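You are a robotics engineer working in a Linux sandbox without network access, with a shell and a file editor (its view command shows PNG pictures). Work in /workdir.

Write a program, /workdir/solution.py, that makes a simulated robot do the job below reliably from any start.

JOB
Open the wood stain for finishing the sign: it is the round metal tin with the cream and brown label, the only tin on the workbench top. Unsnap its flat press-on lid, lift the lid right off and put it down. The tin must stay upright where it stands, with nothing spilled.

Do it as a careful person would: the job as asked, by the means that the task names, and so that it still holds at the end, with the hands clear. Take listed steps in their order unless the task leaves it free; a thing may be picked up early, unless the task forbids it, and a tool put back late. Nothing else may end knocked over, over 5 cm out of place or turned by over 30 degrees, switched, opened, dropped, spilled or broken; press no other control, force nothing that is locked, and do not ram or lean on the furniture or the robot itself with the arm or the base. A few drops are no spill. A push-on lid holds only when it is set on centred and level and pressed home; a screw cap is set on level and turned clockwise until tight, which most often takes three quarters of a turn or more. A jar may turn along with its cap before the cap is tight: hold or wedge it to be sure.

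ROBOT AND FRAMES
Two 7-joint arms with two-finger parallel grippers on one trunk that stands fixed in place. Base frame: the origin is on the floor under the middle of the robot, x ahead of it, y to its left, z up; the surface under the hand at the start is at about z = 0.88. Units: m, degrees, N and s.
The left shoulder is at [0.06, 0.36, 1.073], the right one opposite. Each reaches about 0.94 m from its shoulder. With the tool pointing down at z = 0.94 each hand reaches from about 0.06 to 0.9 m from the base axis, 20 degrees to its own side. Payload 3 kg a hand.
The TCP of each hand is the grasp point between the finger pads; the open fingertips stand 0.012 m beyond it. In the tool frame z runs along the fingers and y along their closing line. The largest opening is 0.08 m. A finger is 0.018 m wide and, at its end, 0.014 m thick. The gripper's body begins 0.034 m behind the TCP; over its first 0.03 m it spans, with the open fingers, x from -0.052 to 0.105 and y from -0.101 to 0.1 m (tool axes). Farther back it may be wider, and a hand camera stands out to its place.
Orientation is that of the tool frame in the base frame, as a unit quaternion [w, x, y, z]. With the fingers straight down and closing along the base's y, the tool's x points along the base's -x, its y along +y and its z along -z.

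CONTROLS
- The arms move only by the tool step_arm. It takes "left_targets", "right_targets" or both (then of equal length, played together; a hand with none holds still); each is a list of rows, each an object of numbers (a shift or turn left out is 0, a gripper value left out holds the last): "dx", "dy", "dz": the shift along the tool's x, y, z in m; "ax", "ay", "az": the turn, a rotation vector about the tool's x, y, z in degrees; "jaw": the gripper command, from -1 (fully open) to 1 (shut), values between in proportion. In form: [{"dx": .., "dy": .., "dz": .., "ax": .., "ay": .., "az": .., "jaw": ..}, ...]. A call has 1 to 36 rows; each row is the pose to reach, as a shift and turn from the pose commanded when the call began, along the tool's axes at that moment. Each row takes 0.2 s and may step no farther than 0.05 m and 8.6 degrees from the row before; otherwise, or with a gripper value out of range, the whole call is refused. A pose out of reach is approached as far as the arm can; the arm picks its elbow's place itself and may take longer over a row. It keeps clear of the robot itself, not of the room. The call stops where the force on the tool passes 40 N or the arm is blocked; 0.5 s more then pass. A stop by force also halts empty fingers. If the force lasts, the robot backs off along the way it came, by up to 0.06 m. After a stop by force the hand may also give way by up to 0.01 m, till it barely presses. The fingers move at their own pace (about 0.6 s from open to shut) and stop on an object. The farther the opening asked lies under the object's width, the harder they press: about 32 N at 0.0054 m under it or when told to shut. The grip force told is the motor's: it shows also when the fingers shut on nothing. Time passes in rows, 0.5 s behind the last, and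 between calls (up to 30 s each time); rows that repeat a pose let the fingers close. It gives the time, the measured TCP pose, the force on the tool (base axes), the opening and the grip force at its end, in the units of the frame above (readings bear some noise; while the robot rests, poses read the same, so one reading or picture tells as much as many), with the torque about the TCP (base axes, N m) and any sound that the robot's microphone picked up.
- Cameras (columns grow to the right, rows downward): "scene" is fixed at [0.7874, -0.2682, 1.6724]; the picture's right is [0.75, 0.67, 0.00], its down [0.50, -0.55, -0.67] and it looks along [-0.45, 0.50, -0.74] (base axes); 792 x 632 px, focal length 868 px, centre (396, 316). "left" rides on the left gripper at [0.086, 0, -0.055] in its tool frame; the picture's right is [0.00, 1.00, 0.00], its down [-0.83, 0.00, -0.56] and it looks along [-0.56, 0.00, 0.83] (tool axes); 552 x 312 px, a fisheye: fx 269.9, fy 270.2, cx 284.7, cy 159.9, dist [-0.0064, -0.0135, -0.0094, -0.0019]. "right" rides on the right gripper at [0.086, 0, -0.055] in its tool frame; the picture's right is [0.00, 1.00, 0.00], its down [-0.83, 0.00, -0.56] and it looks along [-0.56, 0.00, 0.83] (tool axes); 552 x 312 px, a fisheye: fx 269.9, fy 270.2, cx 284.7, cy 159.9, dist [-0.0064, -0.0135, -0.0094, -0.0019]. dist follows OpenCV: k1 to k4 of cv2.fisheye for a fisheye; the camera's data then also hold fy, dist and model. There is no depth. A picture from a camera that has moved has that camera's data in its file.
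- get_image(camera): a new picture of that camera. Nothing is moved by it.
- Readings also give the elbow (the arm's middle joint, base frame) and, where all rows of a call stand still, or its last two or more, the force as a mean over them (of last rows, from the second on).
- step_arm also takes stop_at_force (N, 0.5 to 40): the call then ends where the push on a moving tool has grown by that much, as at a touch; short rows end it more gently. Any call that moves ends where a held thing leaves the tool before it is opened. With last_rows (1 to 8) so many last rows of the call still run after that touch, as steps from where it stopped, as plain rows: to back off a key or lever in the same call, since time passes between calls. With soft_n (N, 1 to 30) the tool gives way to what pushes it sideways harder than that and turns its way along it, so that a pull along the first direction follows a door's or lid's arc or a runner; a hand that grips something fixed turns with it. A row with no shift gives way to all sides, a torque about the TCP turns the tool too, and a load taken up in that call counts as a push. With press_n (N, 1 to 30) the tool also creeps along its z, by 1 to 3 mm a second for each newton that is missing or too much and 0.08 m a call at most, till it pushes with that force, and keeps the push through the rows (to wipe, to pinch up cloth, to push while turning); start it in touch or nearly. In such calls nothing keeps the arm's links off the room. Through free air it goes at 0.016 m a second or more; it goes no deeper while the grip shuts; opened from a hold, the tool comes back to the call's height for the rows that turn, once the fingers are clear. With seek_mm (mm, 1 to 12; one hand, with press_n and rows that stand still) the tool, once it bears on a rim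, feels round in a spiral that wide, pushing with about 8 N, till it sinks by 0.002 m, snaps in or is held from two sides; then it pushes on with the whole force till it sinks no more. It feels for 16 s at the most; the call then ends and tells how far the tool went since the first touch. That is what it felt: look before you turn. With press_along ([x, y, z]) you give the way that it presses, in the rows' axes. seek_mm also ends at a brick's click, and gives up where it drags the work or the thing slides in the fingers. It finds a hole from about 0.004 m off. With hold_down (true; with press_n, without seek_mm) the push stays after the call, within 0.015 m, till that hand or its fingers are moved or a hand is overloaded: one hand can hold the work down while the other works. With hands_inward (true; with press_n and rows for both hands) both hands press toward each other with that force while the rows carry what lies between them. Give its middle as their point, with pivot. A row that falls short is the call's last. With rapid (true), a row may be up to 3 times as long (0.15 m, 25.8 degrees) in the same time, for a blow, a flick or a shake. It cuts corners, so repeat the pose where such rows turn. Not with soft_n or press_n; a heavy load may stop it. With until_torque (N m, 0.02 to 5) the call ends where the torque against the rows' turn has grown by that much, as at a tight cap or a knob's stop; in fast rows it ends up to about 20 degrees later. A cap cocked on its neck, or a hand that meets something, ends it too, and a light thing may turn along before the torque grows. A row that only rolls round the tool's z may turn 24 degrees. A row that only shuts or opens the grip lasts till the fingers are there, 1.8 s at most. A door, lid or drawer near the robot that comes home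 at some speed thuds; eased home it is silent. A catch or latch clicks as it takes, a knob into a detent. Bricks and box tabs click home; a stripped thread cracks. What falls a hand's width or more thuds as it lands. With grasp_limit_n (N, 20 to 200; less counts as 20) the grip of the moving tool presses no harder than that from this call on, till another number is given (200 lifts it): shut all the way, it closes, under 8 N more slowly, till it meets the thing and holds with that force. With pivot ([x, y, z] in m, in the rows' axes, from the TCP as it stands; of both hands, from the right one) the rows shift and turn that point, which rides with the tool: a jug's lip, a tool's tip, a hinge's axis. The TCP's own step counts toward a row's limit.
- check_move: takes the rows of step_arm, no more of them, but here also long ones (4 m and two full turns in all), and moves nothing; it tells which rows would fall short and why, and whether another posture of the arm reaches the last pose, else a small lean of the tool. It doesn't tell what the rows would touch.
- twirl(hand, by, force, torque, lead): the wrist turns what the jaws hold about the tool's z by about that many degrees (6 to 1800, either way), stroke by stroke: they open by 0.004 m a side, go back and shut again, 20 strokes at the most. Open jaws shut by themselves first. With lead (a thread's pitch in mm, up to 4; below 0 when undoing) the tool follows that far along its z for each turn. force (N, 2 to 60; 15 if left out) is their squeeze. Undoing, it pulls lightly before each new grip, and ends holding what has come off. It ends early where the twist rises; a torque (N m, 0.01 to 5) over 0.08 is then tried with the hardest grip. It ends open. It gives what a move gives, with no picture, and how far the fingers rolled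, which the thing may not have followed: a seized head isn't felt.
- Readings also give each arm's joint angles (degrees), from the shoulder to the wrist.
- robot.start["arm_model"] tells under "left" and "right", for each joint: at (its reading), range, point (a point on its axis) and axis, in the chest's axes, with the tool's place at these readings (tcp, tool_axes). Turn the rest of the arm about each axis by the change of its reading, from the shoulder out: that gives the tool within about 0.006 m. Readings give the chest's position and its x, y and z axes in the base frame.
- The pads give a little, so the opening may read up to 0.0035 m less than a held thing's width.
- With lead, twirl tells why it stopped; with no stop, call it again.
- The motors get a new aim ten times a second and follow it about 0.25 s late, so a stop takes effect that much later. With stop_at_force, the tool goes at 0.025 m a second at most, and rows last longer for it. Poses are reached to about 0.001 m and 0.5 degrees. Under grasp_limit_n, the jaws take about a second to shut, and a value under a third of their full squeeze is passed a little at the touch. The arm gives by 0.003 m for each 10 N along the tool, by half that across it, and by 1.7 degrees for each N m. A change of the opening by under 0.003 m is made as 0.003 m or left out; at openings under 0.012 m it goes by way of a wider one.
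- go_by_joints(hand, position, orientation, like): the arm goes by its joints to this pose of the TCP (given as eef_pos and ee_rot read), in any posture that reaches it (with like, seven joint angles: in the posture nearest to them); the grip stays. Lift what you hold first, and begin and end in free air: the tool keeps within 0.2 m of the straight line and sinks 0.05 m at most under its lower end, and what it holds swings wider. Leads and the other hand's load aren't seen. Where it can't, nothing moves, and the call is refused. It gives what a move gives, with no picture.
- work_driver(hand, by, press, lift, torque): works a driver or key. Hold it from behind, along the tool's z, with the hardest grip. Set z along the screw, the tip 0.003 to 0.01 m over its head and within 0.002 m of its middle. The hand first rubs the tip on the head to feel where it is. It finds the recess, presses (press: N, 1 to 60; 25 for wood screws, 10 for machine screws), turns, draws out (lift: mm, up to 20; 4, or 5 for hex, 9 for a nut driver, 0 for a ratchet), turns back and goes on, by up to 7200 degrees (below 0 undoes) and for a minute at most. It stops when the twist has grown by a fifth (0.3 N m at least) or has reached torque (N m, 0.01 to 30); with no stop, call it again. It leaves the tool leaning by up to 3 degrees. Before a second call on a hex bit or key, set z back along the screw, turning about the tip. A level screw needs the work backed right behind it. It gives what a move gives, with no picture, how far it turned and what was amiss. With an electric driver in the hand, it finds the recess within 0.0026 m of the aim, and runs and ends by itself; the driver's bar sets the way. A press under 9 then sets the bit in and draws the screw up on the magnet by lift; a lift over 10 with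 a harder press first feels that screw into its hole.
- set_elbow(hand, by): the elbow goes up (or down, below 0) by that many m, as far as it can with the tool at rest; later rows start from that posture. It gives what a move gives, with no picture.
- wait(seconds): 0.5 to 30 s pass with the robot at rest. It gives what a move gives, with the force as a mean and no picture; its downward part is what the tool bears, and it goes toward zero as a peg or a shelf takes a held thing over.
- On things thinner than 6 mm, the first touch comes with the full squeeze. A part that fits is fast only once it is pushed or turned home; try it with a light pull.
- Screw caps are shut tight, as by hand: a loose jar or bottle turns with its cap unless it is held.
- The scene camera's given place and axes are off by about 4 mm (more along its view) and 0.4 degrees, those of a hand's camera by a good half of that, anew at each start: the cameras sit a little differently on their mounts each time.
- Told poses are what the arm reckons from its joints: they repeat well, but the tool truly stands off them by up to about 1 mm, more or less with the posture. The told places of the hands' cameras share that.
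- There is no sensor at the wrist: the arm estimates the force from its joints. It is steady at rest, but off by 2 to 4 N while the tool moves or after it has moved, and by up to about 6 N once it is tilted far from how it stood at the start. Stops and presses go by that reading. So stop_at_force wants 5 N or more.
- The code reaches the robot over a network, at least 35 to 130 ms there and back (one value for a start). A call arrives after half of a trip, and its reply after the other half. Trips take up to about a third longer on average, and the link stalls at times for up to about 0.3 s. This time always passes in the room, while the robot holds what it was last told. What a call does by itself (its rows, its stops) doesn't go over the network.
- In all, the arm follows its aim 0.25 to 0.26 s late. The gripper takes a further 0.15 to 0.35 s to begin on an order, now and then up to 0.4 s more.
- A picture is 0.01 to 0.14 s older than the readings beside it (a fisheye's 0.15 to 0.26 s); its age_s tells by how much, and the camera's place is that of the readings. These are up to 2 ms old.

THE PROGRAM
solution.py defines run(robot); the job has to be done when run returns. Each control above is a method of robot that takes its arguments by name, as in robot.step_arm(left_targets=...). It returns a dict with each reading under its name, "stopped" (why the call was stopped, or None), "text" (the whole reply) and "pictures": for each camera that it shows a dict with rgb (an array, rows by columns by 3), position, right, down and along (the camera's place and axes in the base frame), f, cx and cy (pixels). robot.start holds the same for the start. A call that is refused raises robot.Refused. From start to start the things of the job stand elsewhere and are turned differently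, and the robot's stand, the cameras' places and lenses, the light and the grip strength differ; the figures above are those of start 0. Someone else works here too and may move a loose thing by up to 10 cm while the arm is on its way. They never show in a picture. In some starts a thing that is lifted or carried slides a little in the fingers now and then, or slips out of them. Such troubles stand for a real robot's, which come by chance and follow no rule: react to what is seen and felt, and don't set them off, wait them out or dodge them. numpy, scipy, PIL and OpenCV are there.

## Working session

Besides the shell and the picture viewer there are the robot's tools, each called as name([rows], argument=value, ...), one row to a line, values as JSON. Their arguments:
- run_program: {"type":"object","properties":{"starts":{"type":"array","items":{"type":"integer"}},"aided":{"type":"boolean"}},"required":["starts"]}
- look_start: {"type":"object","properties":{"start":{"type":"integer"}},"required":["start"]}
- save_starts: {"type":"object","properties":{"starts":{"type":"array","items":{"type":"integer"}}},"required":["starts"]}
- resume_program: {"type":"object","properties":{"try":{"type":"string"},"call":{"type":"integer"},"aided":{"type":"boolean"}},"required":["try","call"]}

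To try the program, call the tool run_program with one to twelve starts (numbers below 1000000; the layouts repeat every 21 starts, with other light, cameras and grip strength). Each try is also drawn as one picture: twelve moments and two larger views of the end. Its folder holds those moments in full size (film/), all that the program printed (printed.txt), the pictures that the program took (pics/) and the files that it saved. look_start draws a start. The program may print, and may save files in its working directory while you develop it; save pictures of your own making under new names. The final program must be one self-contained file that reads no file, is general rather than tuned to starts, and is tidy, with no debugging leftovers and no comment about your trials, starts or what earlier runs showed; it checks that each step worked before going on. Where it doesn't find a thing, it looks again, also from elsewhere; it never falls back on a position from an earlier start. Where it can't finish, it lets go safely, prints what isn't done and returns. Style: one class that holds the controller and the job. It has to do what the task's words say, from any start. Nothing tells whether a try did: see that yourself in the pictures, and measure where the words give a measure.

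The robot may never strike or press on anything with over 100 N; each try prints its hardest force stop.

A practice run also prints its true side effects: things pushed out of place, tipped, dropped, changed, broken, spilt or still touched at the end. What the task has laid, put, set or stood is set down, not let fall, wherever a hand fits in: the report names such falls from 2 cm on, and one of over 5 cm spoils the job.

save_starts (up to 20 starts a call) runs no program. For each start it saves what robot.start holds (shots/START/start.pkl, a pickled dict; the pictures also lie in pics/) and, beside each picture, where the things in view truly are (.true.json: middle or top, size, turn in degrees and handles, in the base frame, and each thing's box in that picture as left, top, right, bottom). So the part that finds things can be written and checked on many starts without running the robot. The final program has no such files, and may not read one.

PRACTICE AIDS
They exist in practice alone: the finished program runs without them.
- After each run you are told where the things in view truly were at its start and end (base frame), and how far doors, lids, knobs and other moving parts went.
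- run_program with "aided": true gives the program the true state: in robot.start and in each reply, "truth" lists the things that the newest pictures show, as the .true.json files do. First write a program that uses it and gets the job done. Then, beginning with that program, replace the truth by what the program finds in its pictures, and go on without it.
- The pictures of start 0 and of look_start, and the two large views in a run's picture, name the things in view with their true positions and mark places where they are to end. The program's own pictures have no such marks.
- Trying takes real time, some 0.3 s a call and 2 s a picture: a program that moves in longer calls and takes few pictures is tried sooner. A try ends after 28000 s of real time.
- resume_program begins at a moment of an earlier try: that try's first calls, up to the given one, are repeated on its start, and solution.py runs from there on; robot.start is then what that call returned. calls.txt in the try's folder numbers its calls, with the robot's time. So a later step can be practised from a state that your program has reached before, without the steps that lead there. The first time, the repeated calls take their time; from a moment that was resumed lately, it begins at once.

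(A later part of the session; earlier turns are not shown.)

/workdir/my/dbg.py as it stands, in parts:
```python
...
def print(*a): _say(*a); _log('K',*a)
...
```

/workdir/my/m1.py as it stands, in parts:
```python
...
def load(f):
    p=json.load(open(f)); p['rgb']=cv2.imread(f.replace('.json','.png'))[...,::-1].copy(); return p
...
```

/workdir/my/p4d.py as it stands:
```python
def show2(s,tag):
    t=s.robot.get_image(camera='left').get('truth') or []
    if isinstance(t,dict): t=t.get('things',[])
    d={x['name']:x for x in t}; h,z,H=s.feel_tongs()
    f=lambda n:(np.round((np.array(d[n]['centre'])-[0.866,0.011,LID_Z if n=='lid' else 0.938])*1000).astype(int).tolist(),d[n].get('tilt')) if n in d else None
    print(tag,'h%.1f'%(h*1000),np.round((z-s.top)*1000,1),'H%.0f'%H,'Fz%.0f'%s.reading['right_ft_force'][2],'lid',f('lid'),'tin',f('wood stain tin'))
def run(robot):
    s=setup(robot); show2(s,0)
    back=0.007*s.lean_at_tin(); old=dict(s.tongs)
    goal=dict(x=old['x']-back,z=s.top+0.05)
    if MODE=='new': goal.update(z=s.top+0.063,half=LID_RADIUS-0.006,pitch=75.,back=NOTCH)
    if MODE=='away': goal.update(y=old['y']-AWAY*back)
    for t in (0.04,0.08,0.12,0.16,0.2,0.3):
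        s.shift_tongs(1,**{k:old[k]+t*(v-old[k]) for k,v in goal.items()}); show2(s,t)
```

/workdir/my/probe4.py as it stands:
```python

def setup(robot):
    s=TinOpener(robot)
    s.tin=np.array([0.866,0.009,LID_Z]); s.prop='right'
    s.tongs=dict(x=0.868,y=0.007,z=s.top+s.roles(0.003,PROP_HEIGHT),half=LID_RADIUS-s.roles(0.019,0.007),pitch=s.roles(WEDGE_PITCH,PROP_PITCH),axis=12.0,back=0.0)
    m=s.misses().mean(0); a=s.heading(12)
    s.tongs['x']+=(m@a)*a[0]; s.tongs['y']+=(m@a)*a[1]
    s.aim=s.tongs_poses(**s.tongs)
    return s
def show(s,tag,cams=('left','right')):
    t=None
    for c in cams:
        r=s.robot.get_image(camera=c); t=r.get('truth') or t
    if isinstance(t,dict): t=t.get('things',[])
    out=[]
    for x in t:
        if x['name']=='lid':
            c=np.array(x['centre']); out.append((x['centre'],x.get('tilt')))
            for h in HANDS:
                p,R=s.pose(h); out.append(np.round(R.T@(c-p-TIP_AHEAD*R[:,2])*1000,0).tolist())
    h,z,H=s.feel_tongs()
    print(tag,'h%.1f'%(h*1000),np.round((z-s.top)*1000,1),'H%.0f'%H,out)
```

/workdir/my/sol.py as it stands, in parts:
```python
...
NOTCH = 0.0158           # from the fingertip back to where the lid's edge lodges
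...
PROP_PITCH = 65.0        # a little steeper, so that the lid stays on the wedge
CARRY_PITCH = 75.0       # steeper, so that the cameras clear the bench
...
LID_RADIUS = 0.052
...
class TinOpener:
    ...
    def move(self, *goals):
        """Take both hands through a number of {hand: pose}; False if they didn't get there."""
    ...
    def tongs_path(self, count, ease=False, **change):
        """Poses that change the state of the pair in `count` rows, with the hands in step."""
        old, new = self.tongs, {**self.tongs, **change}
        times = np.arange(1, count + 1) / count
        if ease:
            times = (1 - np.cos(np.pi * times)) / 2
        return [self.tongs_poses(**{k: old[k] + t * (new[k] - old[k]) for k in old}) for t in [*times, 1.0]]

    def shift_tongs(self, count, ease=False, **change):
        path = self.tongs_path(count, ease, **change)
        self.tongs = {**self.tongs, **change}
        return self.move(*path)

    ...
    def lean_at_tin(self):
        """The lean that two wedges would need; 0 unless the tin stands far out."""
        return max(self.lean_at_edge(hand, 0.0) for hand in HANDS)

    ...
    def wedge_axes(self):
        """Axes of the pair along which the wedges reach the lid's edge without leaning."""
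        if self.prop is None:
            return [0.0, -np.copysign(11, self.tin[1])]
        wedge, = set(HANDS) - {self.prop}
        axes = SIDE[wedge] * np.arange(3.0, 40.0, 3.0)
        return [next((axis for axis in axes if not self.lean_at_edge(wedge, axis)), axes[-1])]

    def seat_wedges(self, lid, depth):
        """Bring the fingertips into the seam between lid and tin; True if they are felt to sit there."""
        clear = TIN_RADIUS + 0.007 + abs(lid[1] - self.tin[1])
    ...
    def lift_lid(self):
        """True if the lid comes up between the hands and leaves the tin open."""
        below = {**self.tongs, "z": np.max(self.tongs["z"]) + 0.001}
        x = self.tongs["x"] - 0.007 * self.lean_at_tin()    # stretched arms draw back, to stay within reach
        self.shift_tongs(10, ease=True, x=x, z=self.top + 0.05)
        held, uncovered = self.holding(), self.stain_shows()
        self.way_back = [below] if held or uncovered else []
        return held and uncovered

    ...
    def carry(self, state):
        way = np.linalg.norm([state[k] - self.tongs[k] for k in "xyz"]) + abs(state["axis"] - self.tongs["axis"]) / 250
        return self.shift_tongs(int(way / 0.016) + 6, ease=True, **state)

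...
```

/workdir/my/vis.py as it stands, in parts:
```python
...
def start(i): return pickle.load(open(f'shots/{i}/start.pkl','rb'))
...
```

```bash
cd /workdir; python3 - <<'E'
s=open('my/p4d.py').read()
s=s[:s.index('    for t in (0.04')]+'''    path=s.tongs_path(20,True,**goal); k0=0
    for k in KS:
        t=(1-np.cos(np.pi*k/20))/2
        s.tongs={**old,**{q:old[q]+t*(v-old[q]) for q,v in goal.items()}}
        s.move(*path[k0:k]); k0=k; show2(s,k)
'''
open('my/p4e.py','w').write(s)
E
(cat my/sol.py my/probe4.py my/p4e.py; echo "MODE='new';KS=(6,8,10,12,14,20)") > solution.py
```

```text
(no output)
```

resume_program(try="076_start626", call=31, aided=true)

```text
start 626: the program ran to its end; ended at 54 s after 13 calls; force stops 0; side effects: stain tin/cap is still touched; picture: runs/080_start626/film.png
truly, at the start (base frame, m): wood stain tin middle [0.866, 0.011, 0.938], turned -45.0 degrees; index card middle [0.559, -0.332, 0.881], turned -131.0 degrees; rubber stamp middle [0.658, -0.431, 0.919], turned -135.0 degrees; pencil middle [0.686, -0.12, 0.884], turned -123.0 degrees; paint brush middle [0.803, -0.152, 0.888], turned -140.0 degrees; stirring rod middle [0.859, -0.208, 0.883], turned -130.0 degrees; paper cup middle [0.923, -0.357, 0.936], turned -45.0 degrees; lid middle [0.866, 0.011, 0.999], turned -45.0 degrees
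truly, at the end (base frame, m): wood stain tin middle [0.865, 0.016, 0.938], turned -46.0 degrees; lid middle [0.797, 0.013, 1.063], turned -45.0 degrees; paint brush middle [0.803, -0.152, 0.888], turned -140.0 degrees; pencil middle [0.686, -0.12, 0.884], turned -123.0 degrees; stirring rod middle [0.859, -0.208, 0.883], turned -130.0 degrees; double-sided sign middle [1.032, 0.13, 0.886], turned -133.0 degrees; paper cup middle [0.923, -0.357, 0.936], turned -45.0 degrees; right workbench drawer middle [0.663, -0.28, 0.759], slid to 0.0 (shut 0.0, open 0.385); index card middle [0.559, -0.332, 0.881], turned -131.0 degrees; glue bottle middle [1.202, -0.183, 0.967], turned -135.0 degrees; rubber stamp middle [0.658, -0.431, 0.919], turned -135.0 degrees
truly, parts that move: right workbench drawer slides from 0 (shut) to 385 (open) mm: 0 at the start, 0 to 0 on the way, 0 at the end
0 h44.8 [ 6.5 -6.5] H11 Fz-3 lid ([2, -3, 11], 14) tin ([0, 3, 0], 0)
6 h46.9 [18.5  7.3] H12 Fz-4 lid ([-12, -1, 21], 13) tin ([-1, 5, 0], 0)
8 h48.1 [26.7 18.4] H12 Fz-2 lid ([-23, -1, 29], 12) tin ([-1, 5, 0], 0)
10 h49.3 [36.3 28.6] H14 Fz-2 lid ([-34, -1, 37], 12) tin ([-1, 5, 0], 0)
12 h50.7 [45.2 39.3] H13 Fz-3 lid ([-45, 0, 45], 11) tin ([-1, 5, 0], 0)
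14 h51.3 [54.4 50.1] H13 Fz-3 lid ([-55, 1, 52], 11) tin ([-1, 5, 0], 0)
20 h52.5 [66.4 63.5] H12 Fz-4 lid ([-69, 2, 62], 10) tin ([-1, 5, 0], 0)
```

```bash
cd /workdir; (cat my/sol.py my/probe4.py my/p4e.py; echo "MODE='new';KS=(12,20)") > solution.py
```

```text
(no output)
```

resume_program(try="076_start626", call=31, aided=true)

```text
start 626: the program ran to its end; ended at 51 s after 5 calls; force stops 0; side effects: stain tin/cap is still touched; picture: runs/081_start626/film.png
truly, at the start (base frame, m): wood stain tin middle [0.866, 0.011, 0.938], turned -45.0 degrees; index card middle [0.559, -0.332, 0.881], turned -131.0 degrees; rubber stamp middle [0.658, -0.431, 0.919], turned -135.0 degrees; pencil middle [0.686, -0.12, 0.884], turned -123.0 degrees; paint brush middle [0.803, -0.152, 0.888], turned -140.0 degrees; stirring rod middle [0.859, -0.208, 0.883], turned -130.0 degrees; paper cup middle [0.923, -0.357, 0.936], turned -45.0 degrees; lid middle [0.866, 0.011, 0.999], turned -45.0 degrees
truly, at the end (base frame, m): wood stain tin middle [0.865, 0.015, 0.938], turned -46.0 degrees; lid middle [0.797, 0.013, 1.063], turned -45.0 degrees; paint brush middle [0.803, -0.152, 0.888], turned -140.0 degrees; pencil middle [0.686, -0.12, 0.884], turned -123.0 degrees; stirring rod middle [0.859, -0.208, 0.883], turned -130.0 degrees; double-sided sign middle [1.032, 0.13, 0.886], turned -133.0 degrees; paper cup middle [0.923, -0.357, 0.936], turned -45.0 degrees; right workbench drawer middle [0.663, -0.28, 0.759], slid to 0.0 (shut 0.0, open 0.385); index card middle [0.559, -0.332, 0.881], turned -131.0 degrees; glue bottle middle [1.202, -0.183, 0.967], turned -135.0 degrees; rubber stamp middle [0.658, -0.431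, 0.919], turned -135.0 degrees
truly, parts that move: right workbench drawer slides from 0 (shut) to 385 (open) mm: 0 at the start, 0 to 0 on the way, 0 at the end
0 h44.8 [ 6.5 -6.5] H11 Fz-3 lid ([2, -3, 11], 14) tin ([0, 3, 0], 0)
12 h50.5 [46.5 39.2] H12 Fz-3 lid ([-45, 0, 45], 12) tin ([-1, 4, 0], 0)
20 h52.6 [66.2 64.5] H13 Fz-3 lid ([-69, 2, 62], 9) tin ([-1, 4, 0], 0)
```

```bash
cd /workdir; cp my/sol.py solution.py; ls runs/076_start626/film; python3 -c "
from PIL import Image
import glob
f=sorted(glob.glob('runs/076_start626/film/*'))
Image.open(f[3]).crop((380,200,640,400)).resize((780,600),Image.LANCZOS).save('my/v.png')"
```

```text
00_0s.png
01_17s.png
02_30s.png
03_52s.png
04_64s.png
05_86s.png
06_88s.png
07_106s.png
08_120s.png
09_141s.png
10_157s.png
11_179s.png
```

```bash
cd /workdir; sed -i 's/s=setup(robot); show2(s,0)/s=setup(robot)/' my/p4e.py; (cat my/sol.py my/probe4.py my/p4e.py; echo "MODE='new';KS=(9,20)") > solution.py
```

```text
(no output)
```

resume_program(try="076_start626", call=31, aided=true)

```text
start 626: the program ran to its end; ended at 51 s after 4 calls; force stops 0; side effects: stain tin/cap is still touched; picture: runs/082_start626/film.png
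truly, at the start (base frame, m): wood stain tin middle [0.866, 0.011, 0.938], turned -45.0 degrees; index card middle [0.559, -0.332, 0.881], turned -131.0 degrees; rubber stamp middle [0.658, -0.431, 0.919], turned -135.0 degrees; pencil middle [0.686, -0.12, 0.884], turned -123.0 degrees; paint brush middle [0.803, -0.152, 0.888], turned -140.0 degrees; stirring rod middle [0.859, -0.208, 0.883], turned -130.0 degrees; paper cup middle [0.923, -0.357, 0.936], turned -45.0 degrees; lid middle [0.866, 0.011, 0.999], turned -45.0 degrees
truly, at the end (base frame, m): wood stain tin middle [0.865, 0.015, 0.938], turned -46.0 degrees; lid middle [0.797, 0.014, 1.063], turned -46.0 degrees; paint brush middle [0.803, -0.152, 0.888], turned -140.0 degrees; pencil middle [0.686, -0.12, 0.884], turned -123.0 degrees; stirring rod middle [0.859, -0.208, 0.883], turned -130.0 degrees; double-sided sign middle [1.032, 0.13, 0.886], turned -133.0 degrees; paper cup middle [0.923, -0.357, 0.936], turned -45.0 degrees; right workbench drawer middle [0.663, -0.28, 0.759], slid to 0.0 (shut 0.0, open 0.385); index card middle [0.559, -0.332, 0.881], turned -131.0 degrees; glue bottle middle [1.202, -0.183, 0.967], turned -135.0 degrees; rubber stamp middle [0.658, -0.431, 0.919], turned -135.0 degrees
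truly, parts that move: right workbench drawer slides from 0 (shut) to 385 (open) mm: 0 at the start, 0 to 0 on the way, 0 at the end
9 h48.6 [31.8 22.7] H14 Fz-4 lid ([-28, -1, 33], 13) tin ([-1, 4, 0], 0)
20 h52.4 [67.6 63.7] H13 Fz-3 lid ([-69, 3, 62], 10) tin ([-1, 4, 0], 0)
```

resume_program(try="076_start647", call=31, aided=true)

```text
start 647: the program ran to its end; ended at 53 s after 4 calls; force stops 0; side effects: stain tin/cap is still touched; picture: runs/083_start647/film.png
truly, at the start (base frame, m): wood stain tin middle [0.866, 0.011, 0.938], turned -45.0 degrees; index card middle [0.559, -0.332, 0.881], turned -131.0 degrees; pencil middle [0.686, -0.12, 0.884], turned -123.0 degrees; rubber stamp middle [0.658, -0.431, 0.919], turned -135.0 degrees; paint brush middle [0.803, -0.152, 0.888], turned -140.0 degrees; lid middle [0.866, 0.011, 0.999], turned -45.0 degrees; stirring rod middle [0.859, -0.209, 0.883], turned -130.0 degrees; right workbench drawer middle [0.663, -0.28, 0.759], slid to 0.0 (shut 0.0, open 0.385); steel parts dish middle [0.438, -0.495, 0.901], turned -45.0 degrees
truly, at the end (base frame, m): wood stain tin middle [0.866, 0.012, 0.938], turned -46.0 degrees; lid middle [0.799, 0.01, 1.064], turned -45.0 degrees; paint brush middle [0.803, -0.152, 0.888], turned -140.0 degrees; pencil middle [0.686, -0.12, 0.884], turned -123.0 degrees; stirring rod middle [0.859, -0.209, 0.883], turned -130.0 degrees; double-sided sign middle [1.032, 0.13, 0.886], turned -133.0 degrees; paper cup middle [0.923, -0.357, 0.936], turned -45.0 degrees; right workbench drawer middle [0.663, -0.28, 0.759], slid to 0.0 (shut 0.0, open 0.385); index card middle [0.559, -0.332, 0.881], turned -131.0 degrees; glue bottle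 middle [1.202, -0.184, 0.967], turned -135.0 degrees; rubber stamp middle [0.658, -0.431, 0.919], turned -135.0 degrees
truly, parts that move: right workbench drawer slides from 0 (shut) to 385 (open) mm: 0 at the start, 0 to 0 on the way, 0 at the end; left workbench drawer slides from 0 (shut) to 385 (open) mm: 0 at the start, 0 to 0 on the way, 0 at the end; kitchen scale tare button slides from 0 (shut) to 2 (open) mm: -0 at the start, -0 to -0 on the way, -0 at the end
9 h48.6 [31.2 22.5] H11 Fz-2 lid ([-25, -4, 34], 11) tin ([0, 1, 0], 0)
20 h52.2 [65.5 63.3] H11 Fz-1 lid ([-67, -1, 63], 9) tin ([0, 1, 0], 0)
```

```bash
cd /workdir; cp my/sol.py solution.py; sed -n 26,34p runs/076_start626/calls.txt | tr '\n' ';'; echo; sed -n 26,34p runs/076_start647/calls.txt | tr '\n' ';'; echo; for s in 563 584 605 668 1067; do grep -B1 get_image runs/076_start$s/calls.txt | grep -A1 step_arm | sed -n 16,18p >/dev/null; awk '{d=$2-p; p=$2; if ($1>=30 && $1<=37) printf "%s:%.1f ",$1,d}' runs/076_start$s/calls.txt; echo; done
```

```text
26 37.9 s step_arm;27 39.0 s step_arm;28 40.2 s step_arm;29 41.1 s step_arm;30 42.2 s step_arm;31 44.5 s step_arm;32 52.0 s step_arm;33 52.0 s get_image;34 55.6 s step_arm;
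26 38.8 s step_arm;27 40.0 s step_arm;28 41.2 s step_arm;29 42.2 s step_arm;30 43.1 s step_arm;31 45.5 s step_arm;32 53.0 s step_arm;33 53.0 s get_image;34 56.6 s step_arm;
30:1.0 31:1.0 32:2.4 33:6.3 34:0.1 35:0.2 36:0.1 37:0.2 
30:1.0 31:0.9 32:2.4 33:6.2 34:0.0 35:0.2 36:0.0 37:0.1 
30:0.9 31:2.4 32:4.8 33:0.0 34:0.2 35:6.6 36:0.0 37:3.2 
30:1.0 31:2.4 32:4.9 33:0.1 34:0.1 35:6.5 36:0.1 37:3.2 
30:1.0 31:0.9 32:2.4 33:4.8 34:0.1 35:0.1 36:6.4 37:0.0 
```

```bash
cd /workdir; cat > solution.py <<'E'
def run(robot):
    s=robot.start
    print('\n'.join(l for l in s['text'].splitlines() if not any(k in l for k in ('ft_','finger','grip','chest'))))
E
```

```text
(no output)
```

resume_program(try="076_start626", call=31)

```text
start 626: the program ran to its end; ended at 45 s after 0 calls; force stops 0; side effects: stain tin/cap is still touched; picture: runs/084_start626/film.png
truly, at the start (base frame, m): wood stain tin middle [0.866, 0.011, 0.938], turned -45.0 degrees; index card middle [0.559, -0.332, 0.881], turned -131.0 degrees; rubber stamp middle [0.658, -0.431, 0.919], turned -135.0 degrees; pencil middle [0.686, -0.12, 0.884], turned -123.0 degrees; paint brush middle [0.803, -0.152, 0.888], turned -140.0 degrees; stirring rod middle [0.859, -0.208, 0.883], turned -130.0 degrees; paper cup middle [0.923, -0.357, 0.936], turned -45.0 degrees; lid middle [0.866, 0.011, 0.999], turned -45.0 degrees
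truly, at the end (base frame, m): wood stain tin middle [0.866, 0.014, 0.938], turned -45.0 degrees; lid middle [0.868, 0.008, 1.012], turned -44.0 degrees; paint brush middle [0.803, -0.152, 0.888], turned -140.0 degrees; stirring rod middle [0.859, -0.208, 0.883], turned -130.0 degrees; double-sided sign middle [1.032, 0.13, 0.886], turned -133.0 degrees; pencil middle [0.686, -0.12, 0.884], turned -123.0 degrees; glue bottle middle [1.202, -0.183, 0.967], turned -135.0 degrees; index card middle [0.559, -0.332, 0.881], turned -131.0 degrees
time: 44.5
right_eef_pos: [0.8813, -0.0514, 1.0029]
right_ee_rot: [-0.271, 0.718, -0.639, -0.049]
right_joint angles: [16.0, 64.1, 3.2, 36.3, 21.4, 56.7, -88.1]
right_elbow: [0.3668, -0.267, 1.137]
left joints allow a turn about the tool's z of: [140.0, -190.0]
right joints allow a turn about the tool's z of: [210.0, -130.0]
```

resume_program(try="076_start626", call=32)

```text
start 626: the program ran to its end; ended at 52 s after 0 calls; force stops 0; side effects: spilled 89 ml or g; something was spilt; picture: runs/085_start626/film.png
truly, at the start (base frame, m): wood stain tin middle [0.866, 0.011, 0.938], turned -45.0 degrees; index card middle [0.559, -0.332, 0.881], turned -131.0 degrees; rubber stamp middle [0.658, -0.431, 0.919], turned -135.0 degrees; pencil middle [0.686, -0.12, 0.884], turned -123.0 degrees; paint brush middle [0.803, -0.152, 0.888], turned -140.0 degrees; stirring rod middle [0.859, -0.208, 0.883], turned -130.0 degrees; paper cup middle [0.923, -0.357, 0.936], turned -45.0 degrees; lid middle [0.866, 0.011, 0.999], turned -45.0 degrees
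truly, at the end (base frame, m): wood stain tin middle [0.86, 0.021, 0.938], turned -53.0 degrees; lid middle [0.859, 0.03, 0.999], turned -64.0 degrees; paint brush middle [0.803, -0.152, 0.888], turned -140.0 degrees; pencil middle [0.686, -0.12, 0.884], turned -123.0 degrees; stirring rod middle [0.859, -0.208, 0.883], turned -130.0 degrees; double-sided sign middle [1.032, 0.13, 0.886], turned -133.0 degrees; index card middle [0.559, -0.332, 0.881], turned -131.0 degrees; glue bottle middle [1.202, -0.183, 0.967], turned -135.0 degrees; rubber stamp middle [0.658, -0.431, 0.919], turned -135.0 degrees
time: 52.0
right_eef_pos: [0.8054, -0.0395, 1.0604]
right_ee_rot: [-0.124, 0.763, -0.631, -0.066]
right_joint angles: [9.4, 55.9, 26.5, 40.5, -8.8, 77.1, -76.4]
right_elbow: [0.3528, -0.274, 1.189]
left joints allow a turn about the tool's z of: [130.0, 0.0]
right joints allow a turn about the tool's z of: [0.0, -140.0]
```

```bash
cd /workdir; cp my/sol.py solution.py; python3 -c "
import pickle,glob
f=glob.glob('shots/*/start.pkl')[0]; s=pickle.load(open(f,'rb'))
m=s['arm_model']['left']
js=m['joints'] if 'joints' in m else m
print(type(js), list(m.keys()) if isinstance(m,dict) else '')
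for j in (js if isinstance(js,list) else []): print(j)
"; for d in runs/055_* runs/057_start1025 runs/058_start10{46,67,88}; do awk -v n=${d#runs/} 'BEGIN{printf "%s ",n} {d=$2-p; p=$2; if ($4=="get_image" && $1>25 && pl=="step_arm" && c<1) {printf "%.1f ",pd; c++} pd=d; pl=$4}' $d/calls.txt; done
```

```text
<class 'dict'> ['at', 'range', 'point', 'axis', 'slides', 'tcp', 'tool_axes']
055_start353 1.7 055_start374 2.9 055_start395 2.9 055_start416 2.7 055_start437 2.7 055_start458 2.7 055_start479 2.9 055_start500 2.8 055_start521 2.8 055_start542 2.9 057_start1025 2.9 058_start1046 2.8 058_start1067 2.8 058_start1088 2.7 
```

```bash
cd /workdir; cp my/sol.py solution.py; cmp my/sol.py my/sol_v11.py && echo "v11 in place"; python3 - <<'E'
s=open('my/sol_v11.py').read()
a='''        x = self.tongs["x"] - 0.007 * self.lean_at_tin()    # stretched arms draw back, to stay within reach
        self.shift_tongs(10, ease=True, x=x, z=self.top + 0.05)
'''
b='''        if self.prop is None:
            self.shift_tongs(10, ease=True, z=self.top + 0.05)
        else:
            # Stretched arms draw back to stay within reach. The lid lies aslant, so they go
            # slowly and the wedge steepens, which keeps the lid's edge in its notch.
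            x = self.tongs["x"] - 0.007 * self.lean_at_tin()
            self.shift_tongs(20, ease=True, x=x, z=self.top + 0.05, pitch=PROP_PITCH)
'''
assert s.count(a)==1
open('my/sol_v13.py','w').write(s.replace(a,b))
E
diff my/sol_v11.py my/sol_v13.py
cat > my/p4f.py <<'E'
def run(robot):
    s=setup(robot); t0=robot.start['time']
    ok=s.lift_lid(); print('lift',ok,'t%.1f'%(s.reading['time']-t0)); show(s,'up',('left',))
    if ok:
        t0=s.reading['time']
        s.carry(dict(x=0.57,y=-0.2,z=s.top+0.063,half=LID_RADIUS-0.006,pitch=CARRY_PITCH,axis=0,back=NOTCH))
        print('t%.1f'%(s.reading['time']-t0)); show(s,'carried',('left',))
E
cat my/sol_v13.py my/probe4.py my/p4f.py > solution.py
```

```text
v11 in place
573,574c573,579
<         x = self.tongs["x"] - 0.007 * self.lean_at_tin()    # stretched arms draw back, to stay within reach
<         self.shift_tongs(10, ease=True, x=x, z=self.top + 0.05)
---
>         if self.prop is None:
>             self.shift_tongs(10, ease=True, z=self.top + 0.05)
>         else:
>             # Stretched arms draw back to stay within reach. The lid lies aslant, so they go
>             # slowly and the wedge steepens, which keeps the lid's edge in its notch.
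>             x = self.tongs["x"] - 0.007 * self.lean_at_tin()
>             self.shift_tongs(20, ease=True, x=x, z=self.top + 0.05, pitch=PROP_PITCH)
```

resume_program(try="058_start1067", call=32, aided=true)

```text
start 1067: the program ran to its end; ended at 58 s after 5 calls; force stops 0; side effects: stain tin/cap is still touched; picture: runs/086_start1067/film.png
truly, at the start (base frame, m): wood stain tin middle [0.866, 0.011, 0.938], turned -45.0 degrees; pencil middle [0.686, -0.12, 0.884], turned -123.0 degrees; index card middle [0.559, -0.332, 0.881], turned -131.0 degrees; paint brush middle [0.803, -0.152, 0.888], turned -140.0 degrees; rubber stamp middle [0.658, -0.431, 0.919], turned -135.0 degrees; stirring rod middle [0.859, -0.209, 0.883], turned -130.0 degrees; lid middle [0.866, 0.011, 0.999], turned -45.0 degrees; paper cup middle [0.923, -0.357, 0.936], turned -45.0 degrees; right workbench drawer middle [0.663, -0.28, 0.759], slid to 0.0 (shut 0.0, open 0.385); steel parts dish middle [0.438, -0.495, 0.901], turned -45.0 degrees
truly, at the end (base frame, m): wood stain tin middle [0.865, 0.011, 0.938], turned -46.0 degrees; lid middle [0.567, -0.196, 1.067], turned -56.0 degrees; index card middle [0.559, -0.332, 0.881], turned -131.0 degrees; pencil middle [0.686, -0.12, 0.884], turned -123.0 degrees; rubber stamp middle [0.658, -0.431, 0.919], turned -135.0 degrees; paint brush middle [0.803, -0.152, 0.888], turned -140.0 degrees; right workbench drawer middle [0.663, -0.28, 0.759], slid to 0.0 (shut 0.0, open 0.385); steel parts dish middle [0.438, -0.495, 0.901], turned -45.0 degrees; stirring rod middle [0.859, -0.209, 0.883], turned -130.0 degrees; paper cup middle [0.923, -0.357, 0.936], turned -45.0 degrees;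 funnel middle [0.856, -0.53, 0.942], turned -45.0 degrees; kitchen scale tare button middle [0.565, -0.643, 0.899], slid to -0.0 (shut 0.0, open 0.002)
truly, parts that move: right workbench drawer slides from 0 (shut) to 385 (open) mm: 0 at the start, 0 to 0 on the way, 0 at the end; kitchen scale tare button slides from 0 (shut) to 2 (open) mm: -0 at the start, -0 to -0 on the way, -0 at the end
lift True t4.8
up h46.3 [52.4 51.8] H13 [([0.797, 0.004, 1.065], 6), [-53.0, -2.0, 9.0], [-58.0, 4.0, 9.0]]
t6.5
carried h52.3 [68.1 69.2] H9 [([0.567, -0.196, 1.067], 6), [-57.0, -1.0, -1.0], [-60.0, 2.0, 1.0]]
```

resume_program(try="076_start626", call=31, aided=true)

```text
start 626: the program ran to its end; ended at 56 s after 5 calls; force stops 0; side effects: stain tin/cap is still touched; picture: runs/087_start626/film.png
truly, at the start (base frame, m): wood stain tin middle [0.866, 0.011, 0.938], turned -45.0 degrees; index card middle [0.559, -0.332, 0.881], turned -131.0 degrees; rubber stamp middle [0.658, -0.431, 0.919], turned -135.0 degrees; pencil middle [0.686, -0.12, 0.884], turned -123.0 degrees; paint brush middle [0.803, -0.152, 0.888], turned -140.0 degrees; stirring rod middle [0.859, -0.208, 0.883], turned -130.0 degrees; paper cup middle [0.923, -0.357, 0.936], turned -45.0 degrees; lid middle [0.866, 0.011, 0.999], turned -45.0 degrees
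truly, at the end (base frame, m): wood stain tin middle [0.865, 0.015, 0.938], turned -46.0 degrees; lid middle [0.566, -0.191, 1.068], turned -56.0 degrees; index card middle [0.559, -0.332, 0.881], turned -131.0 degrees; pencil middle [0.686, -0.12, 0.884], turned -123.0 degrees; rubber stamp middle [0.658, -0.431, 0.919], turned -135.0 degrees; paint brush middle [0.803, -0.152, 0.888], turned -140.0 degrees; right workbench drawer middle [0.663, -0.28, 0.759], slid to 0.0 (shut 0.0, open 0.385); steel parts dish middle [0.439, -0.495, 0.901], turned -45.0 degrees; stirring rod middle [0.859, -0.208, 0.883], turned -130.0 degrees; paper cup middle [0.923, -0.357, 0.936], turned -45.0 degrees; funnel middle [0.856, -0.53, 0.942], turned -45.0 degrees
truly, parts that move: right workbench drawer slides from 0 (shut) to 385 (open) mm: 0 at the start, 0 to 0 on the way, 0 at the end
lift True t4.8
up h46.5 [53.  51.8] H13 [([0.798, 0.009, 1.066], 7), [-53.0, -2.0, 8.0], [-59.0, 3.0, 8.0]]
t7.0
carried h52.0 [72.  65.6] H10 [([0.566, -0.191, 1.067], 10), [-56.0, -1.0, 3.0], [-60.0, 2.0, -3.0]]
```

```bash
cd /workdir; cp my/sol.py solution.py
```

```text
(no output)
```

```bash
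cd /workdir; cp my/sol_v13.py solution.py; python3 -m py_compile solution.py && awk 'length>120' solution.py; echo ready
```

```text
ready
```

run_program(starts=[689,710,731,752,773,794,815,836,857,878,899,920])

```text
start 689: the program ran to its end; ended at 86 s after 49 calls; force stops 0; side effects: none; picture: runs/088_start689/film.png
truly, at the start (base frame, m): wood stain tin middle [0.866, 0.011, 0.938], turned -45.0 degrees; index card middle [0.559, -0.332, 0.881], turned -131.0 degrees; pencil middle [0.686, -0.12, 0.884], turned -123.0 degrees; rubber stamp middle [0.658, -0.431, 0.919], turned -135.0 degrees; paint brush middle [0.803, -0.152, 0.888], turned -140.0 degrees; steel parts dish middle [0.438, -0.495, 0.901], turned -45.0 degrees; lid middle [0.866, 0.011, 0.999], turned -45.0 degrees
truly, at the end (base frame, m): wood stain tin middle [0.865, 0.013, 0.938], turned -46.0 degrees; lid middle [0.511, -0.248, 0.882], turned -41.0 degrees; index card middle [0.56, -0.339, 0.881], turned -131.0 degrees; pencil middle [0.686, -0.12, 0.884], turned -123.0 degrees; rubber stamp middle [0.658, -0.431, 0.919], turned -135.0 degrees; steel parts dish middle [0.438, -0.495, 0.901], turned -45.0 degrees
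truly, parts that move: kitchen scale tare button slides from 0 (shut) to 2 (open) mm: -0 at the start, -0 to -0 on the way, -0 at the end; right workbench drawer slides from 0 (shut) to 385 (open) mm: 0 at the start, 0 to 0 on the way, 0 at the end
Done: the tin stands open and its lid lies on the bench.

start 710: the program ran to its end; ended at 97 s after 53 calls; force stops 0; side effects: none; picture: runs/088_start710/film.png
truly, at the start (base frame, m): wood stain tin middle [0.866, 0.011, 0.938], turned -45.0 degrees; index card middle [0.559, -0.332, 0.881], turned -131.0 degrees; rubber stamp middle [0.658, -0.431, 0.919], turned -135.0 degrees; steel parts dish middle [0.439, -0.495, 0.901], turned -45.0 degrees; pencil middle [0.686, -0.12, 0.884], turned -123.0 degrees; paint brush middle [0.803, -0.152, 0.888], turned -140.0 degrees; right workbench drawer middle [0.663, -0.28, 0.759], slid to 0.0 (shut 0.0, open 0.385)
truly, at the end (base frame, m): wood stain tin middle [0.866, 0.015, 0.938], turned -45.0 degrees; lid middle [0.517, -0.238, 0.882], turned -101.0 degrees; index card middle [0.559, -0.332, 0.881], turned -131.0 degrees; pencil middle [0.686, -0.12, 0.884], turned -123.0 degrees; rubber stamp middle [0.658, -0.431, 0.919], turned -135.0 degrees; steel parts dish middle [0.439, -0.495, 0.901], turned -45.0 degrees
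truly, parts that move: right workbench drawer slides from 0 (shut) to 385 (open) mm: 0 at the start, 0 to 0 on the way, 0 at the end; kitchen scale tare button slides from 0 (shut) to 2 (open) mm: -0 at the start, -0 to -0 on the way, -0 at the end
Done: the tin stands open and its lid lies on the bench.

start 731: the program ran to its end; ended at 84 s after 50 calls; force stops 0; side effects: none; picture: runs/088_start731/film.png
truly, at the start (base frame, m): wood stain tin middle [0.866, 0.011, 0.938], turned -45.0 degrees; index card middle [0.559, -0.332, 0.881], turned -131.0 degrees; pencil middle [0.686, -0.12, 0.884], turned -123.0 degrees; rubber stamp middle [0.658, -0.431, 0.919], turned -135.0 degrees; lid middle [0.866, 0.011, 0.999], turned -45.0 degrees; paint brush middle [0.803, -0.152, 0.888], turned -140.0 degrees
truly, at the end (base frame, m): wood stain tin middle [0.866, 0.011, 0.938], turned -47.0 degrees; lid middle [0.566, -0.202, 0.882], turned -86.0 degrees; index card middle [0.559, -0.332, 0.881], turned -131.0 degrees; pencil middle [0.686, -0.12, 0.884], turned -123.0 degrees; rubber stamp middle [0.658, -0.431, 0.919], turned -135.0 degrees; steel parts dish middle [0.439, -0.495, 0.901], turned -45.0 degrees
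truly, parts that move: kitchen scale tare button slides from 0 (shut) to 2 (open) mm: -0 at the start, -0 to -0 on the way, -0 at the end; right workbench drawer slides from 0 (shut) to 385 (open) mm: 0 at the start, 0 to 0 on the way, 0 at the end
Done: the tin stands open and its lid lies on the bench.

start 752: the program ran to its end; ended at 122 s after 72 calls; force stops 0; side effects: none; picture: runs/088_start752/film.png
truly, at the start (base frame, m): wood stain tin middle [0.866, 0.011, 0.938], turned -45.0 degrees; pencil middle [0.686, -0.12, 0.884], turned -123.0 degrees; index card middle [0.559, -0.332, 0.881], turned -131.0 degrees; paint brush middle [0.803, -0.152, 0.888], turned -140.0 degrees; rubber stamp middle [0.658, -0.431, 0.919], turned -135.0 degrees; lid middle [0.866, 0.011, 0.999], turned -45.0 degrees; stirring rod middle [0.859, -0.208, 0.883], turned -130.0 degrees; paper cup middle [0.923, -0.357, 0.936], turned -45.0 degrees; right workbench drawer middle [0.663, -0.28, 0.759], slid to 0.0 (shut 0.0, open 0.385)
truly, at the end (base frame, m): wood stain tin middle [0.867, 0.012, 0.938], turned -42.0 degrees; lid middle [0.511, -0.248, 0.882], turned -79.0 degrees; index card middle [0.559, -0.332, 0.881], turned -131.0 degrees; pencil middle [0.686, -0.12, 0.884], turned -123.0 degrees; rubber stamp middle [0.658, -0.431, 0.919], turned -135.0 degrees; steel parts dish middle [0.439, -0.495, 0.901], turned -45.0 degrees
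truly, parts that move: right workbench drawer slides from 0 (shut) to 385 (open) mm: 0 at the start, 0 to 0 on the way, 0 at the end; kitchen scale tare button slides from 0 (shut) to 2 (open) mm: -0 at the start, -0 to -0 on the way, -0 at the end
Done: the tin stands open and its lid lies on the bench.

start 773: the program ran to its end; ended at 84 s after 48 calls; force stops 0; side effects: none; picture: runs/088_start773/film.png
truly, at the start (base frame, m): wood stain tin middle [0.866, 0.011, 0.938], turned -45.0 degrees; index card middle [0.559, -0.332, 0.881], turned -131.0 degrees; rubber stamp middle [0.658, -0.431, 0.919], turned -135.0 degrees; pencil middle [0.686, -0.12, 0.884], turned -123.0 degrees; paint brush middle [0.803, -0.152, 0.888], turned -140.0 degrees; stirring rod middle [0.859, -0.208, 0.883], turned -130.0 degrees; lid middle [0.866, 0.011, 0.999], turned -45.0 degrees; steel parts dish middle [0.439, -0.495, 0.901], turned -45.0 degrees; paper cup middle [0.923, -0.357, 0.936], turned -45.0 degrees
truly, at the end (base frame, m): wood stain tin middle [0.866, 0.014, 0.938], turned -47.0 degrees; lid middle [0.573, -0.206, 0.882], turned -57.0 degrees; index card middle [0.557, -0.339, 0.881], turned -131.0 degrees; pencil middle [0.686, -0.12, 0.884], turned -123.0 degrees; rubber stamp middle [0.658, -0.431, 0.919], turned -135.0 degrees; steel parts dish middle [0.439, -0.495, 0.901], turned -45.0 degrees
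truly, parts that move: kitchen scale tare button slides from 0 (shut) to 2 (open) mm: -0 at the start, -0 to -0 on the way, -0 at the end; right workbench drawer slides from 0 (shut) to 385 (open) mm: 0 at the start, 0 to 0 on the way, 0 at the end
Done: the tin stands open and its lid lies on the bench.

start 794: the program ran to its end; ended at 82 s after 47 calls; force stops 0; side effects: none; picture: runs/088_start794/film.png
truly, at the start (base frame, m): wood stain tin middle [0.866, 0.011, 0.938], turned -45.0 degrees; index card middle [0.559, -0.332, 0.881], turned -131.0 degrees; pencil middle [0.686, -0.12, 0.884], turned -123.0 degrees; rubber stamp middle [0.658, -0.431, 0.919], turned -135.0 degrees; steel parts dish middle [0.438, -0.495, 0.901], turned -45.0 degrees; paint brush middle [0.803, -0.152, 0.888], turned -140.0 degrees; lid middle [0.866, 0.011, 0.999], turned -45.0 degrees
truly, at the end (base frame, m): wood stain tin middle [0.866, 0.012, 0.938], turned -47.0 degrees; lid middle [0.574, -0.202, 0.882], turned -57.0 degrees; index card middle [0.558, -0.336, 0.881], turned -132.0 degrees; pencil middle [0.686, -0.12, 0.884], turned -123.0 degrees; rubber stamp middle [0.658, -0.431, 0.919], turned -135.0 degrees; steel parts dish middle [0.438, -0.495, 0.901], turned -45.0 degrees
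truly, parts that move: kitchen scale tare button slides from 0 (shut) to 2 (open) mm: -0 at the start, -0 to -0 on the way, -0 at the end; right workbench drawer slides from 0 (shut) to 385 (open) mm: 0 at the start, 0 to 0 on the way, 0 at the end
Done: the tin stands open and its lid lies on the bench.

start 815: the program ran to its end; ended at 304 s after 181 calls; force stops 0; side effects: none; picture: runs/088_start815/film.png
truly, at the start (base frame, m): wood stain tin middle [0.866, 0.011, 0.938], turned -45.0 degrees; index card middle [0.559, -0.332, 0.881], turned -131.0 degrees; rubber stamp middle [0.658, -0.431, 0.919], turned -135.0 degrees; pencil middle [0.686, -0.12, 0.884], turned -123.0 degrees; lid middle [0.866, 0.011, 0.999], turned -45.0 degrees; paint brush middle [0.803, -0.152, 0.888], turned -140.0 degrees; steel parts dish middle [0.438, -0.495, 0.901], turned -45.0 degrees
truly, at the end (base frame, m): wood stain tin middle [0.848, 0.001, 0.938], turned -34.0 degrees; index card middle [0.559, -0.332, 0.881], turned -131.0 degrees; pencil middle [0.686, -0.12, 0.884], turned -123.0 degrees; rubber stamp middle [0.658, -0.431, 0.919], turned -135.0 degrees; steel parts dish middle [0.438, -0.495, 0.901], turned -45.0 degrees
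truly, parts that move: right workbench drawer slides from 0 (shut) to 385 (open) mm: 0 at the start, 0 to 0 on the way, 0 at the end; kitchen scale tare button slides from 0 (shut) to 2 (open) mm: -0 at the start, -0 to -0 on the way, -0 at the end
Not done: the lid couldn't be lifted off

start 836: the program ran to its end; ended at 83 s after 48 calls; force stops 0; side effects: none; picture: runs/088_start836/film.png
truly, at the start (base frame, m): wood stain tin middle [0.866, 0.011, 0.938], turned -45.0 degrees; index card middle [0.559, -0.332, 0.881], turned -131.0 degrees; pencil middle [0.686, -0.12, 0.884], turned -123.0 degrees; rubber stamp middle [0.658, -0.431, 0.919], turned -135.0 degrees; paint brush middle [0.803, -0.152, 0.888], turned -140.0 degrees; stirring rod middle [0.859, -0.208, 0.883], turned -130.0 degrees; lid middle [0.866, 0.011, 0.999], turned -45.0 degrees; right workbench drawer middle [0.663, -0.28, 0.759], slid to 0.0 (shut 0.0, open 0.385); paper cup middle [0.923, -0.357, 0.936], turned -45.0 degrees; steel parts dish middle [0.439, -0.495, 0.901], turned -45.0 degrees; funnel middle [0.856, -0.53, 0.942], turned -45.0 degrees
truly, at the end (base frame, m): wood stain tin middle [0.866, 0.014, 0.938], turned -46.0 degrees; lid middle [0.57, -0.208, 0.882], turned -56.0 degrees; index card middle [0.558, -0.34, 0.881], turned -131.0 degrees; pencil middle [0.686, -0.12, 0.884], turned -123.0 degrees; rubber stamp middle [0.658, -0.431, 0.919], turned -135.0 degrees; steel parts dish middle [0.439, -0.495, 0.901], turned -45.0 degrees
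truly, parts that move: right workbench drawer slides from 0 (shut) to 385 (open) mm: 0 at the start, 0 to 0 on the way, 0 at the end; kitchen scale tare button slides from 0 (shut) to 2 (open) mm: -0 at the start, -0 to -0 on the way, -0 at the end
Done: the tin stands open and its lid lies on the bench.

start 857: the program ran to its end; ended at 82 s after 48 calls; force stops 0; side effects: none; picture: runs/088_start857/film.png
truly, at the start (base frame, m): wood stain tin middle [0.866, 0.011, 0.938], turned -45.0 degrees; index card middle [0.559, -0.332, 0.881], turned -131.0 degrees; pencil middle [0.686, -0.12, 0.884], turned -123.0 degrees; rubber stamp middle [0.658, -0.431, 0.919], turned -135.0 degrees; paint brush middle [0.803, -0.152, 0.888], turned -140.0 degrees; stirring rod middle [0.859, -0.208, 0.883], turned -130.0 degrees; lid middle [0.866, 0.011, 0.999], turned -45.0 degrees; paper cup middle [0.923, -0.357, 0.936], turned -45.0 degrees; right workbench drawer middle [0.663, -0.28, 0.759], slid to 0.0 (shut 0.0, open 0.385); steel parts dish middle [0.439, -0.495, 0.901], turned -45.0 degrees; funnel middle [0.856, -0.53, 0.942], turned -45.0 degrees
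truly, at the end (base frame, m): wood stain tin middle [0.866, 0.01, 0.938], turned -45.0 degrees; lid middle [0.569, -0.196, 0.882], turned -63.0 degrees; index card middle [0.557, -0.342, 0.881], turned -132.0 degrees; pencil middle [0.686, -0.12, 0.884], turned -123.0 degrees; rubber stamp middle [0.658, -0.431, 0.919], turned -135.0 degrees; steel parts dish middle [0.439, -0.495, 0.901], turned -45.0 degrees
truly, parts that move: right workbench drawer slides from 0 (shut) to 385 (open) mm: 0 at the start, 0 to 0 on the way, 0 at the end; kitchen scale tare button slides from 0 (shut) to 2 (open) mm: -0 at the start, -0 to -0 on the way, -0 at the end
Done: the tin stands open and its lid lies on the bench.

start 878: the program ran to its end; ended at 99 s after 54 calls; force stops 0; side effects: none; picture: runs/088_start878/film.png
truly, at the start (base frame, m): wood stain tin middle [0.866, 0.011, 0.938], turned -45.0 degrees; index card middle [0.559, -0.332, 0.881], turned -131.0 degrees; rubber stamp middle [0.658, -0.431, 0.919], turned -135.0 degrees; pencil middle [0.686, -0.12, 0.884], turned -123.0 degrees; paint brush middle [0.803, -0.152, 0.888], turned -140.0 degrees; steel parts dish middle [0.438, -0.495, 0.901], turned -45.0 degrees; stirring rod middle [0.859, -0.209, 0.883], turned -130.0 degrees; lid middle [0.866, 0.011, 0.999], turned -45.0 degrees; right workbench drawer middle [0.663, -0.28, 0.759], slid to 0.0 (shut 0.0, open 0.385); paper cup middle [0.923, -0.357, 0.936], turned -45.0 degrees
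truly, at the end (base frame, m): wood stain tin middle [0.865, 0.012, 0.938], turned -46.0 degrees; lid middle [0.517, -0.24, 0.882], turned -101.0 degrees; index card middle [0.559, -0.332, 0.881], turned -131.0 degrees; pencil middle [0.686, -0.12, 0.884], turned -123.0 degrees; rubber stamp middle [0.658, -0.431, 0.919], turned -135.0 degrees; steel parts dish middle [0.438, -0.495, 0.901], turned -45.0 degrees
truly, parts that move: right workbench drawer slides from 0 (shut) to 385 (open) mm: 0 at the start, 0 to 0 on the way, 0 at the end; kitchen scale tare button slides from 0 (shut) to 2 (open) mm: -0 at the start, -0 to -0 on the way, -0 at the end
Done: the tin stands open and its lid lies on the bench.

start 899: the program ran to its end; ended at 84 s after 48 calls; force stops 0; side effects: none; picture: runs/088_start899/film.png
truly, at the start (base frame, m): wood stain tin middle [0.866, 0.011, 0.938], turned -45.0 degrees; index card middle [0.559, -0.332, 0.881], turned -131.0 degrees; pencil middle [0.686, -0.12, 0.884], turned -123.0 degrees; rubber stamp middle [0.658, -0.431, 0.919], turned -135.0 degrees; lid middle [0.866, 0.011, 0.999], turned -45.0 degrees; steel parts dish middle [0.439, -0.495, 0.901], turned -45.0 degrees
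truly, at the end (base frame, m): wood stain tin middle [0.866, 0.012, 0.938], turned -45.0 degrees; lid middle [0.574, -0.203, 0.882], turned -56.0 degrees; index card middle [0.558, -0.339, 0.881], turned -131.0 degrees; pencil middle [0.686, -0.12, 0.884], turned -123.0 degrees; rubber stamp middle [0.658, -0.431, 0.919], turned -135.0 degrees; steel parts dish middle [0.439, -0.495, 0.901], turned -45.0 degrees
truly, parts that move: kitchen scale tare button slides from 0 (shut) to 2 (open) mm: -0 at the start, -0 to -0 on the way, -0 at the end; right workbench drawer slides from 0 (shut) to 385 (open) mm: 0 at the start, 0 to 0 on the way, 0 at the end
Done: the tin stands open and its lid lies on the bench.

start 920: the program ran to its end; ended at 84 s after 49 calls; force stops 0; side effects: none; picture: runs/088_start920/film.png
truly, at the start (base frame, m): wood stain tin middle [0.866, 0.011, 0.938], turned -45.0 degrees; index card middle [0.559, -0.332, 0.881], turned -131.0 degrees; rubber stamp middle [0.658, -0.431, 0.919], turned -135.0 degrees; pencil middle [0.686, -0.12, 0.884], turned -123.0 degrees; steel parts dish middle [0.439, -0.495, 0.901], turned -45.0 degrees; paint brush middle [0.803, -0.152, 0.888], turned -140.0 degrees; stirring rod middle [0.859, -0.208, 0.883], turned -130.0 degrees; paper cup middle [0.923, -0.357, 0.936], turned -45.0 degrees; right workbench drawer middle [0.663, -0.28, 0.759], slid to 0.0 (shut 0.0, open 0.385); funnel middle [0.856, -0.53, 0.942], turned -45.0 degrees; lid middle [0.866, 0.011, 0.999], turned -45.0 degrees; kitchen scale tare button middle [0.565, -0.643, 0.899], slid to -0.0 (shut 0.0, open 0.002)
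truly, at the end (base frame, m): wood stain tin middle [0.866, 0.012, 0.938], turned -46.0 degrees; lid middle [0.57, -0.207, 0.882], turned -56.0 degrees; index card middle [0.558, -0.335, 0.881], turned -131.0 degrees; pencil middle [0.686, -0.12, 0.884], turned -123.0 degrees; rubber stamp middle [0.658, -0.431, 0.919], turned -135.0 degrees; steel parts dish middle [0.439, -0.495, 0.901], turned -45.0 degrees
truly, parts that move: right workbench drawer slides from 0 (shut) to 385 (open) mm: 0 at the start, 0 to 0 on the way, 0 at the end; kitchen scale tare button slides from 0 (shut) to 2 (open) mm: -0 at the start, -0 to -0 on the way, -0 at the end
Done: the tin stands open and its lid lies on the bench.
```

```bash
cd /workdir; for s in 815 752; do awk '{d=$2-p; p=$2; if ($4=="get_image") printf "[%s] ",$1; else if ($4=="check_move") printf "c "; else printf "%.1f ",d}' runs/088_start$s/calls.txt; echo; echo; done; python3 -c "
from PIL import Image, ImageDraw
import glob
f=sorted(glob.glob('runs/088_start815/pics/*_left.png'))[5:]
print([x[-12:-9] for x in f])
W=Image.new('RGB',(5*260,((len(f)+4)//5)*230))
for i,x in enumerate(f):
    im=Image.open(x).convert('RGB').crop((100,0,452,312)).resize((260,230)); ImageDraw.Draw(im).text((3,3),x[-12:-9],fill='cyan'); W.paste(im,((i%5)*260,(i//5)*230))
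W.save('my/v.png')"
```

```text
3.6 [2] 2.4 [4] 1.4 1.7 1.0 1.1 1.6 3.6 [11] [12] 3.1 [14] [15] 4.0 [17] 1.7 1.9 1.6 0.9 2.2 1.3 1.6 0.9 2.3 1.1 1.2 0.9 0.9 2.4 3.5 1.6 1.5 [35] 2.0 2.7 0.9 1.0 5.0 1.3 1.6 1.9 2.8 1.7 1.5 [47] 1.5 1.9 1.5 0.9 2.5 1.3 1.6 0.9 2.3 1.2 1.1 2.4 4.8 [61] 3.5 1.6 1.7 [65] 1.3 2.0 0.9 0.9 4.0 1.3 1.6 1.9 2.8 1.5 1.6 [77] 2.0 2.7 1.4 0.9 2.6 1.3 1.6 0.9 2.5 1.2 1.3 2.4 3.5 1.6 1.5 [93] 1.5 2.0 0.9 0.9 3.6 1.3 1.6 2.1 2.7 1.6 1.5 [105] 1.5 2.0 1.3 1.0 2.1 1.4 1.5 1.0 2.1 1.2 1.1 2.3 4.8 [119] 3.5 1.6 1.9 [123] 1.5 2.0 0.9 1.0 4.3 1.3 1.6 1.9 2.8 1.5 1.6 [135] 1.6 1.9 1.4 0.9 2.4 1.3 1.5 1.0 2.3 1.2 1.1 2.4 3.5 1.6 1.5 [151] 1.6 2.0 0.9 1.2 3.9 1.4 1.5 2.1 2.8 1.5 1.5 [163] 1.5 1.9 1.4 0.9 2.4 1.3 1.6 0.9 2.4 1.1 1.1 2.4 4.8 [177] 3.1 3.5 1.6 3.7 

3.6 [2] 2.4 [4] 1.4 1.8 1.1 1.2 1.6 3.8 [11] [12] 3.2 [14] [15] 4.1 [17] 1.3 2.0 1.5 1.0 2.2 1.5 1.6 1.1 2.2 1.3 1.2 3.6 1.7 1.6 [32] 1.5 2.1 1.4 1.0 2.3 1.4 1.6 1.1 2.2 1.2 1.3 1.0 1.0 1.1 1.0 2.5 4.9 [50] c c c 7.1 c 4.2 3.4 c 3.5 c 3.3 1.4 1.4 1.5 4.4 1.5 2.0 2.8 [69] 3.6 [71] 3.4 

['021', '043', '058', '076', '081', '096', '115', '130', '146', '150', '164', '182', '195', '211']
```

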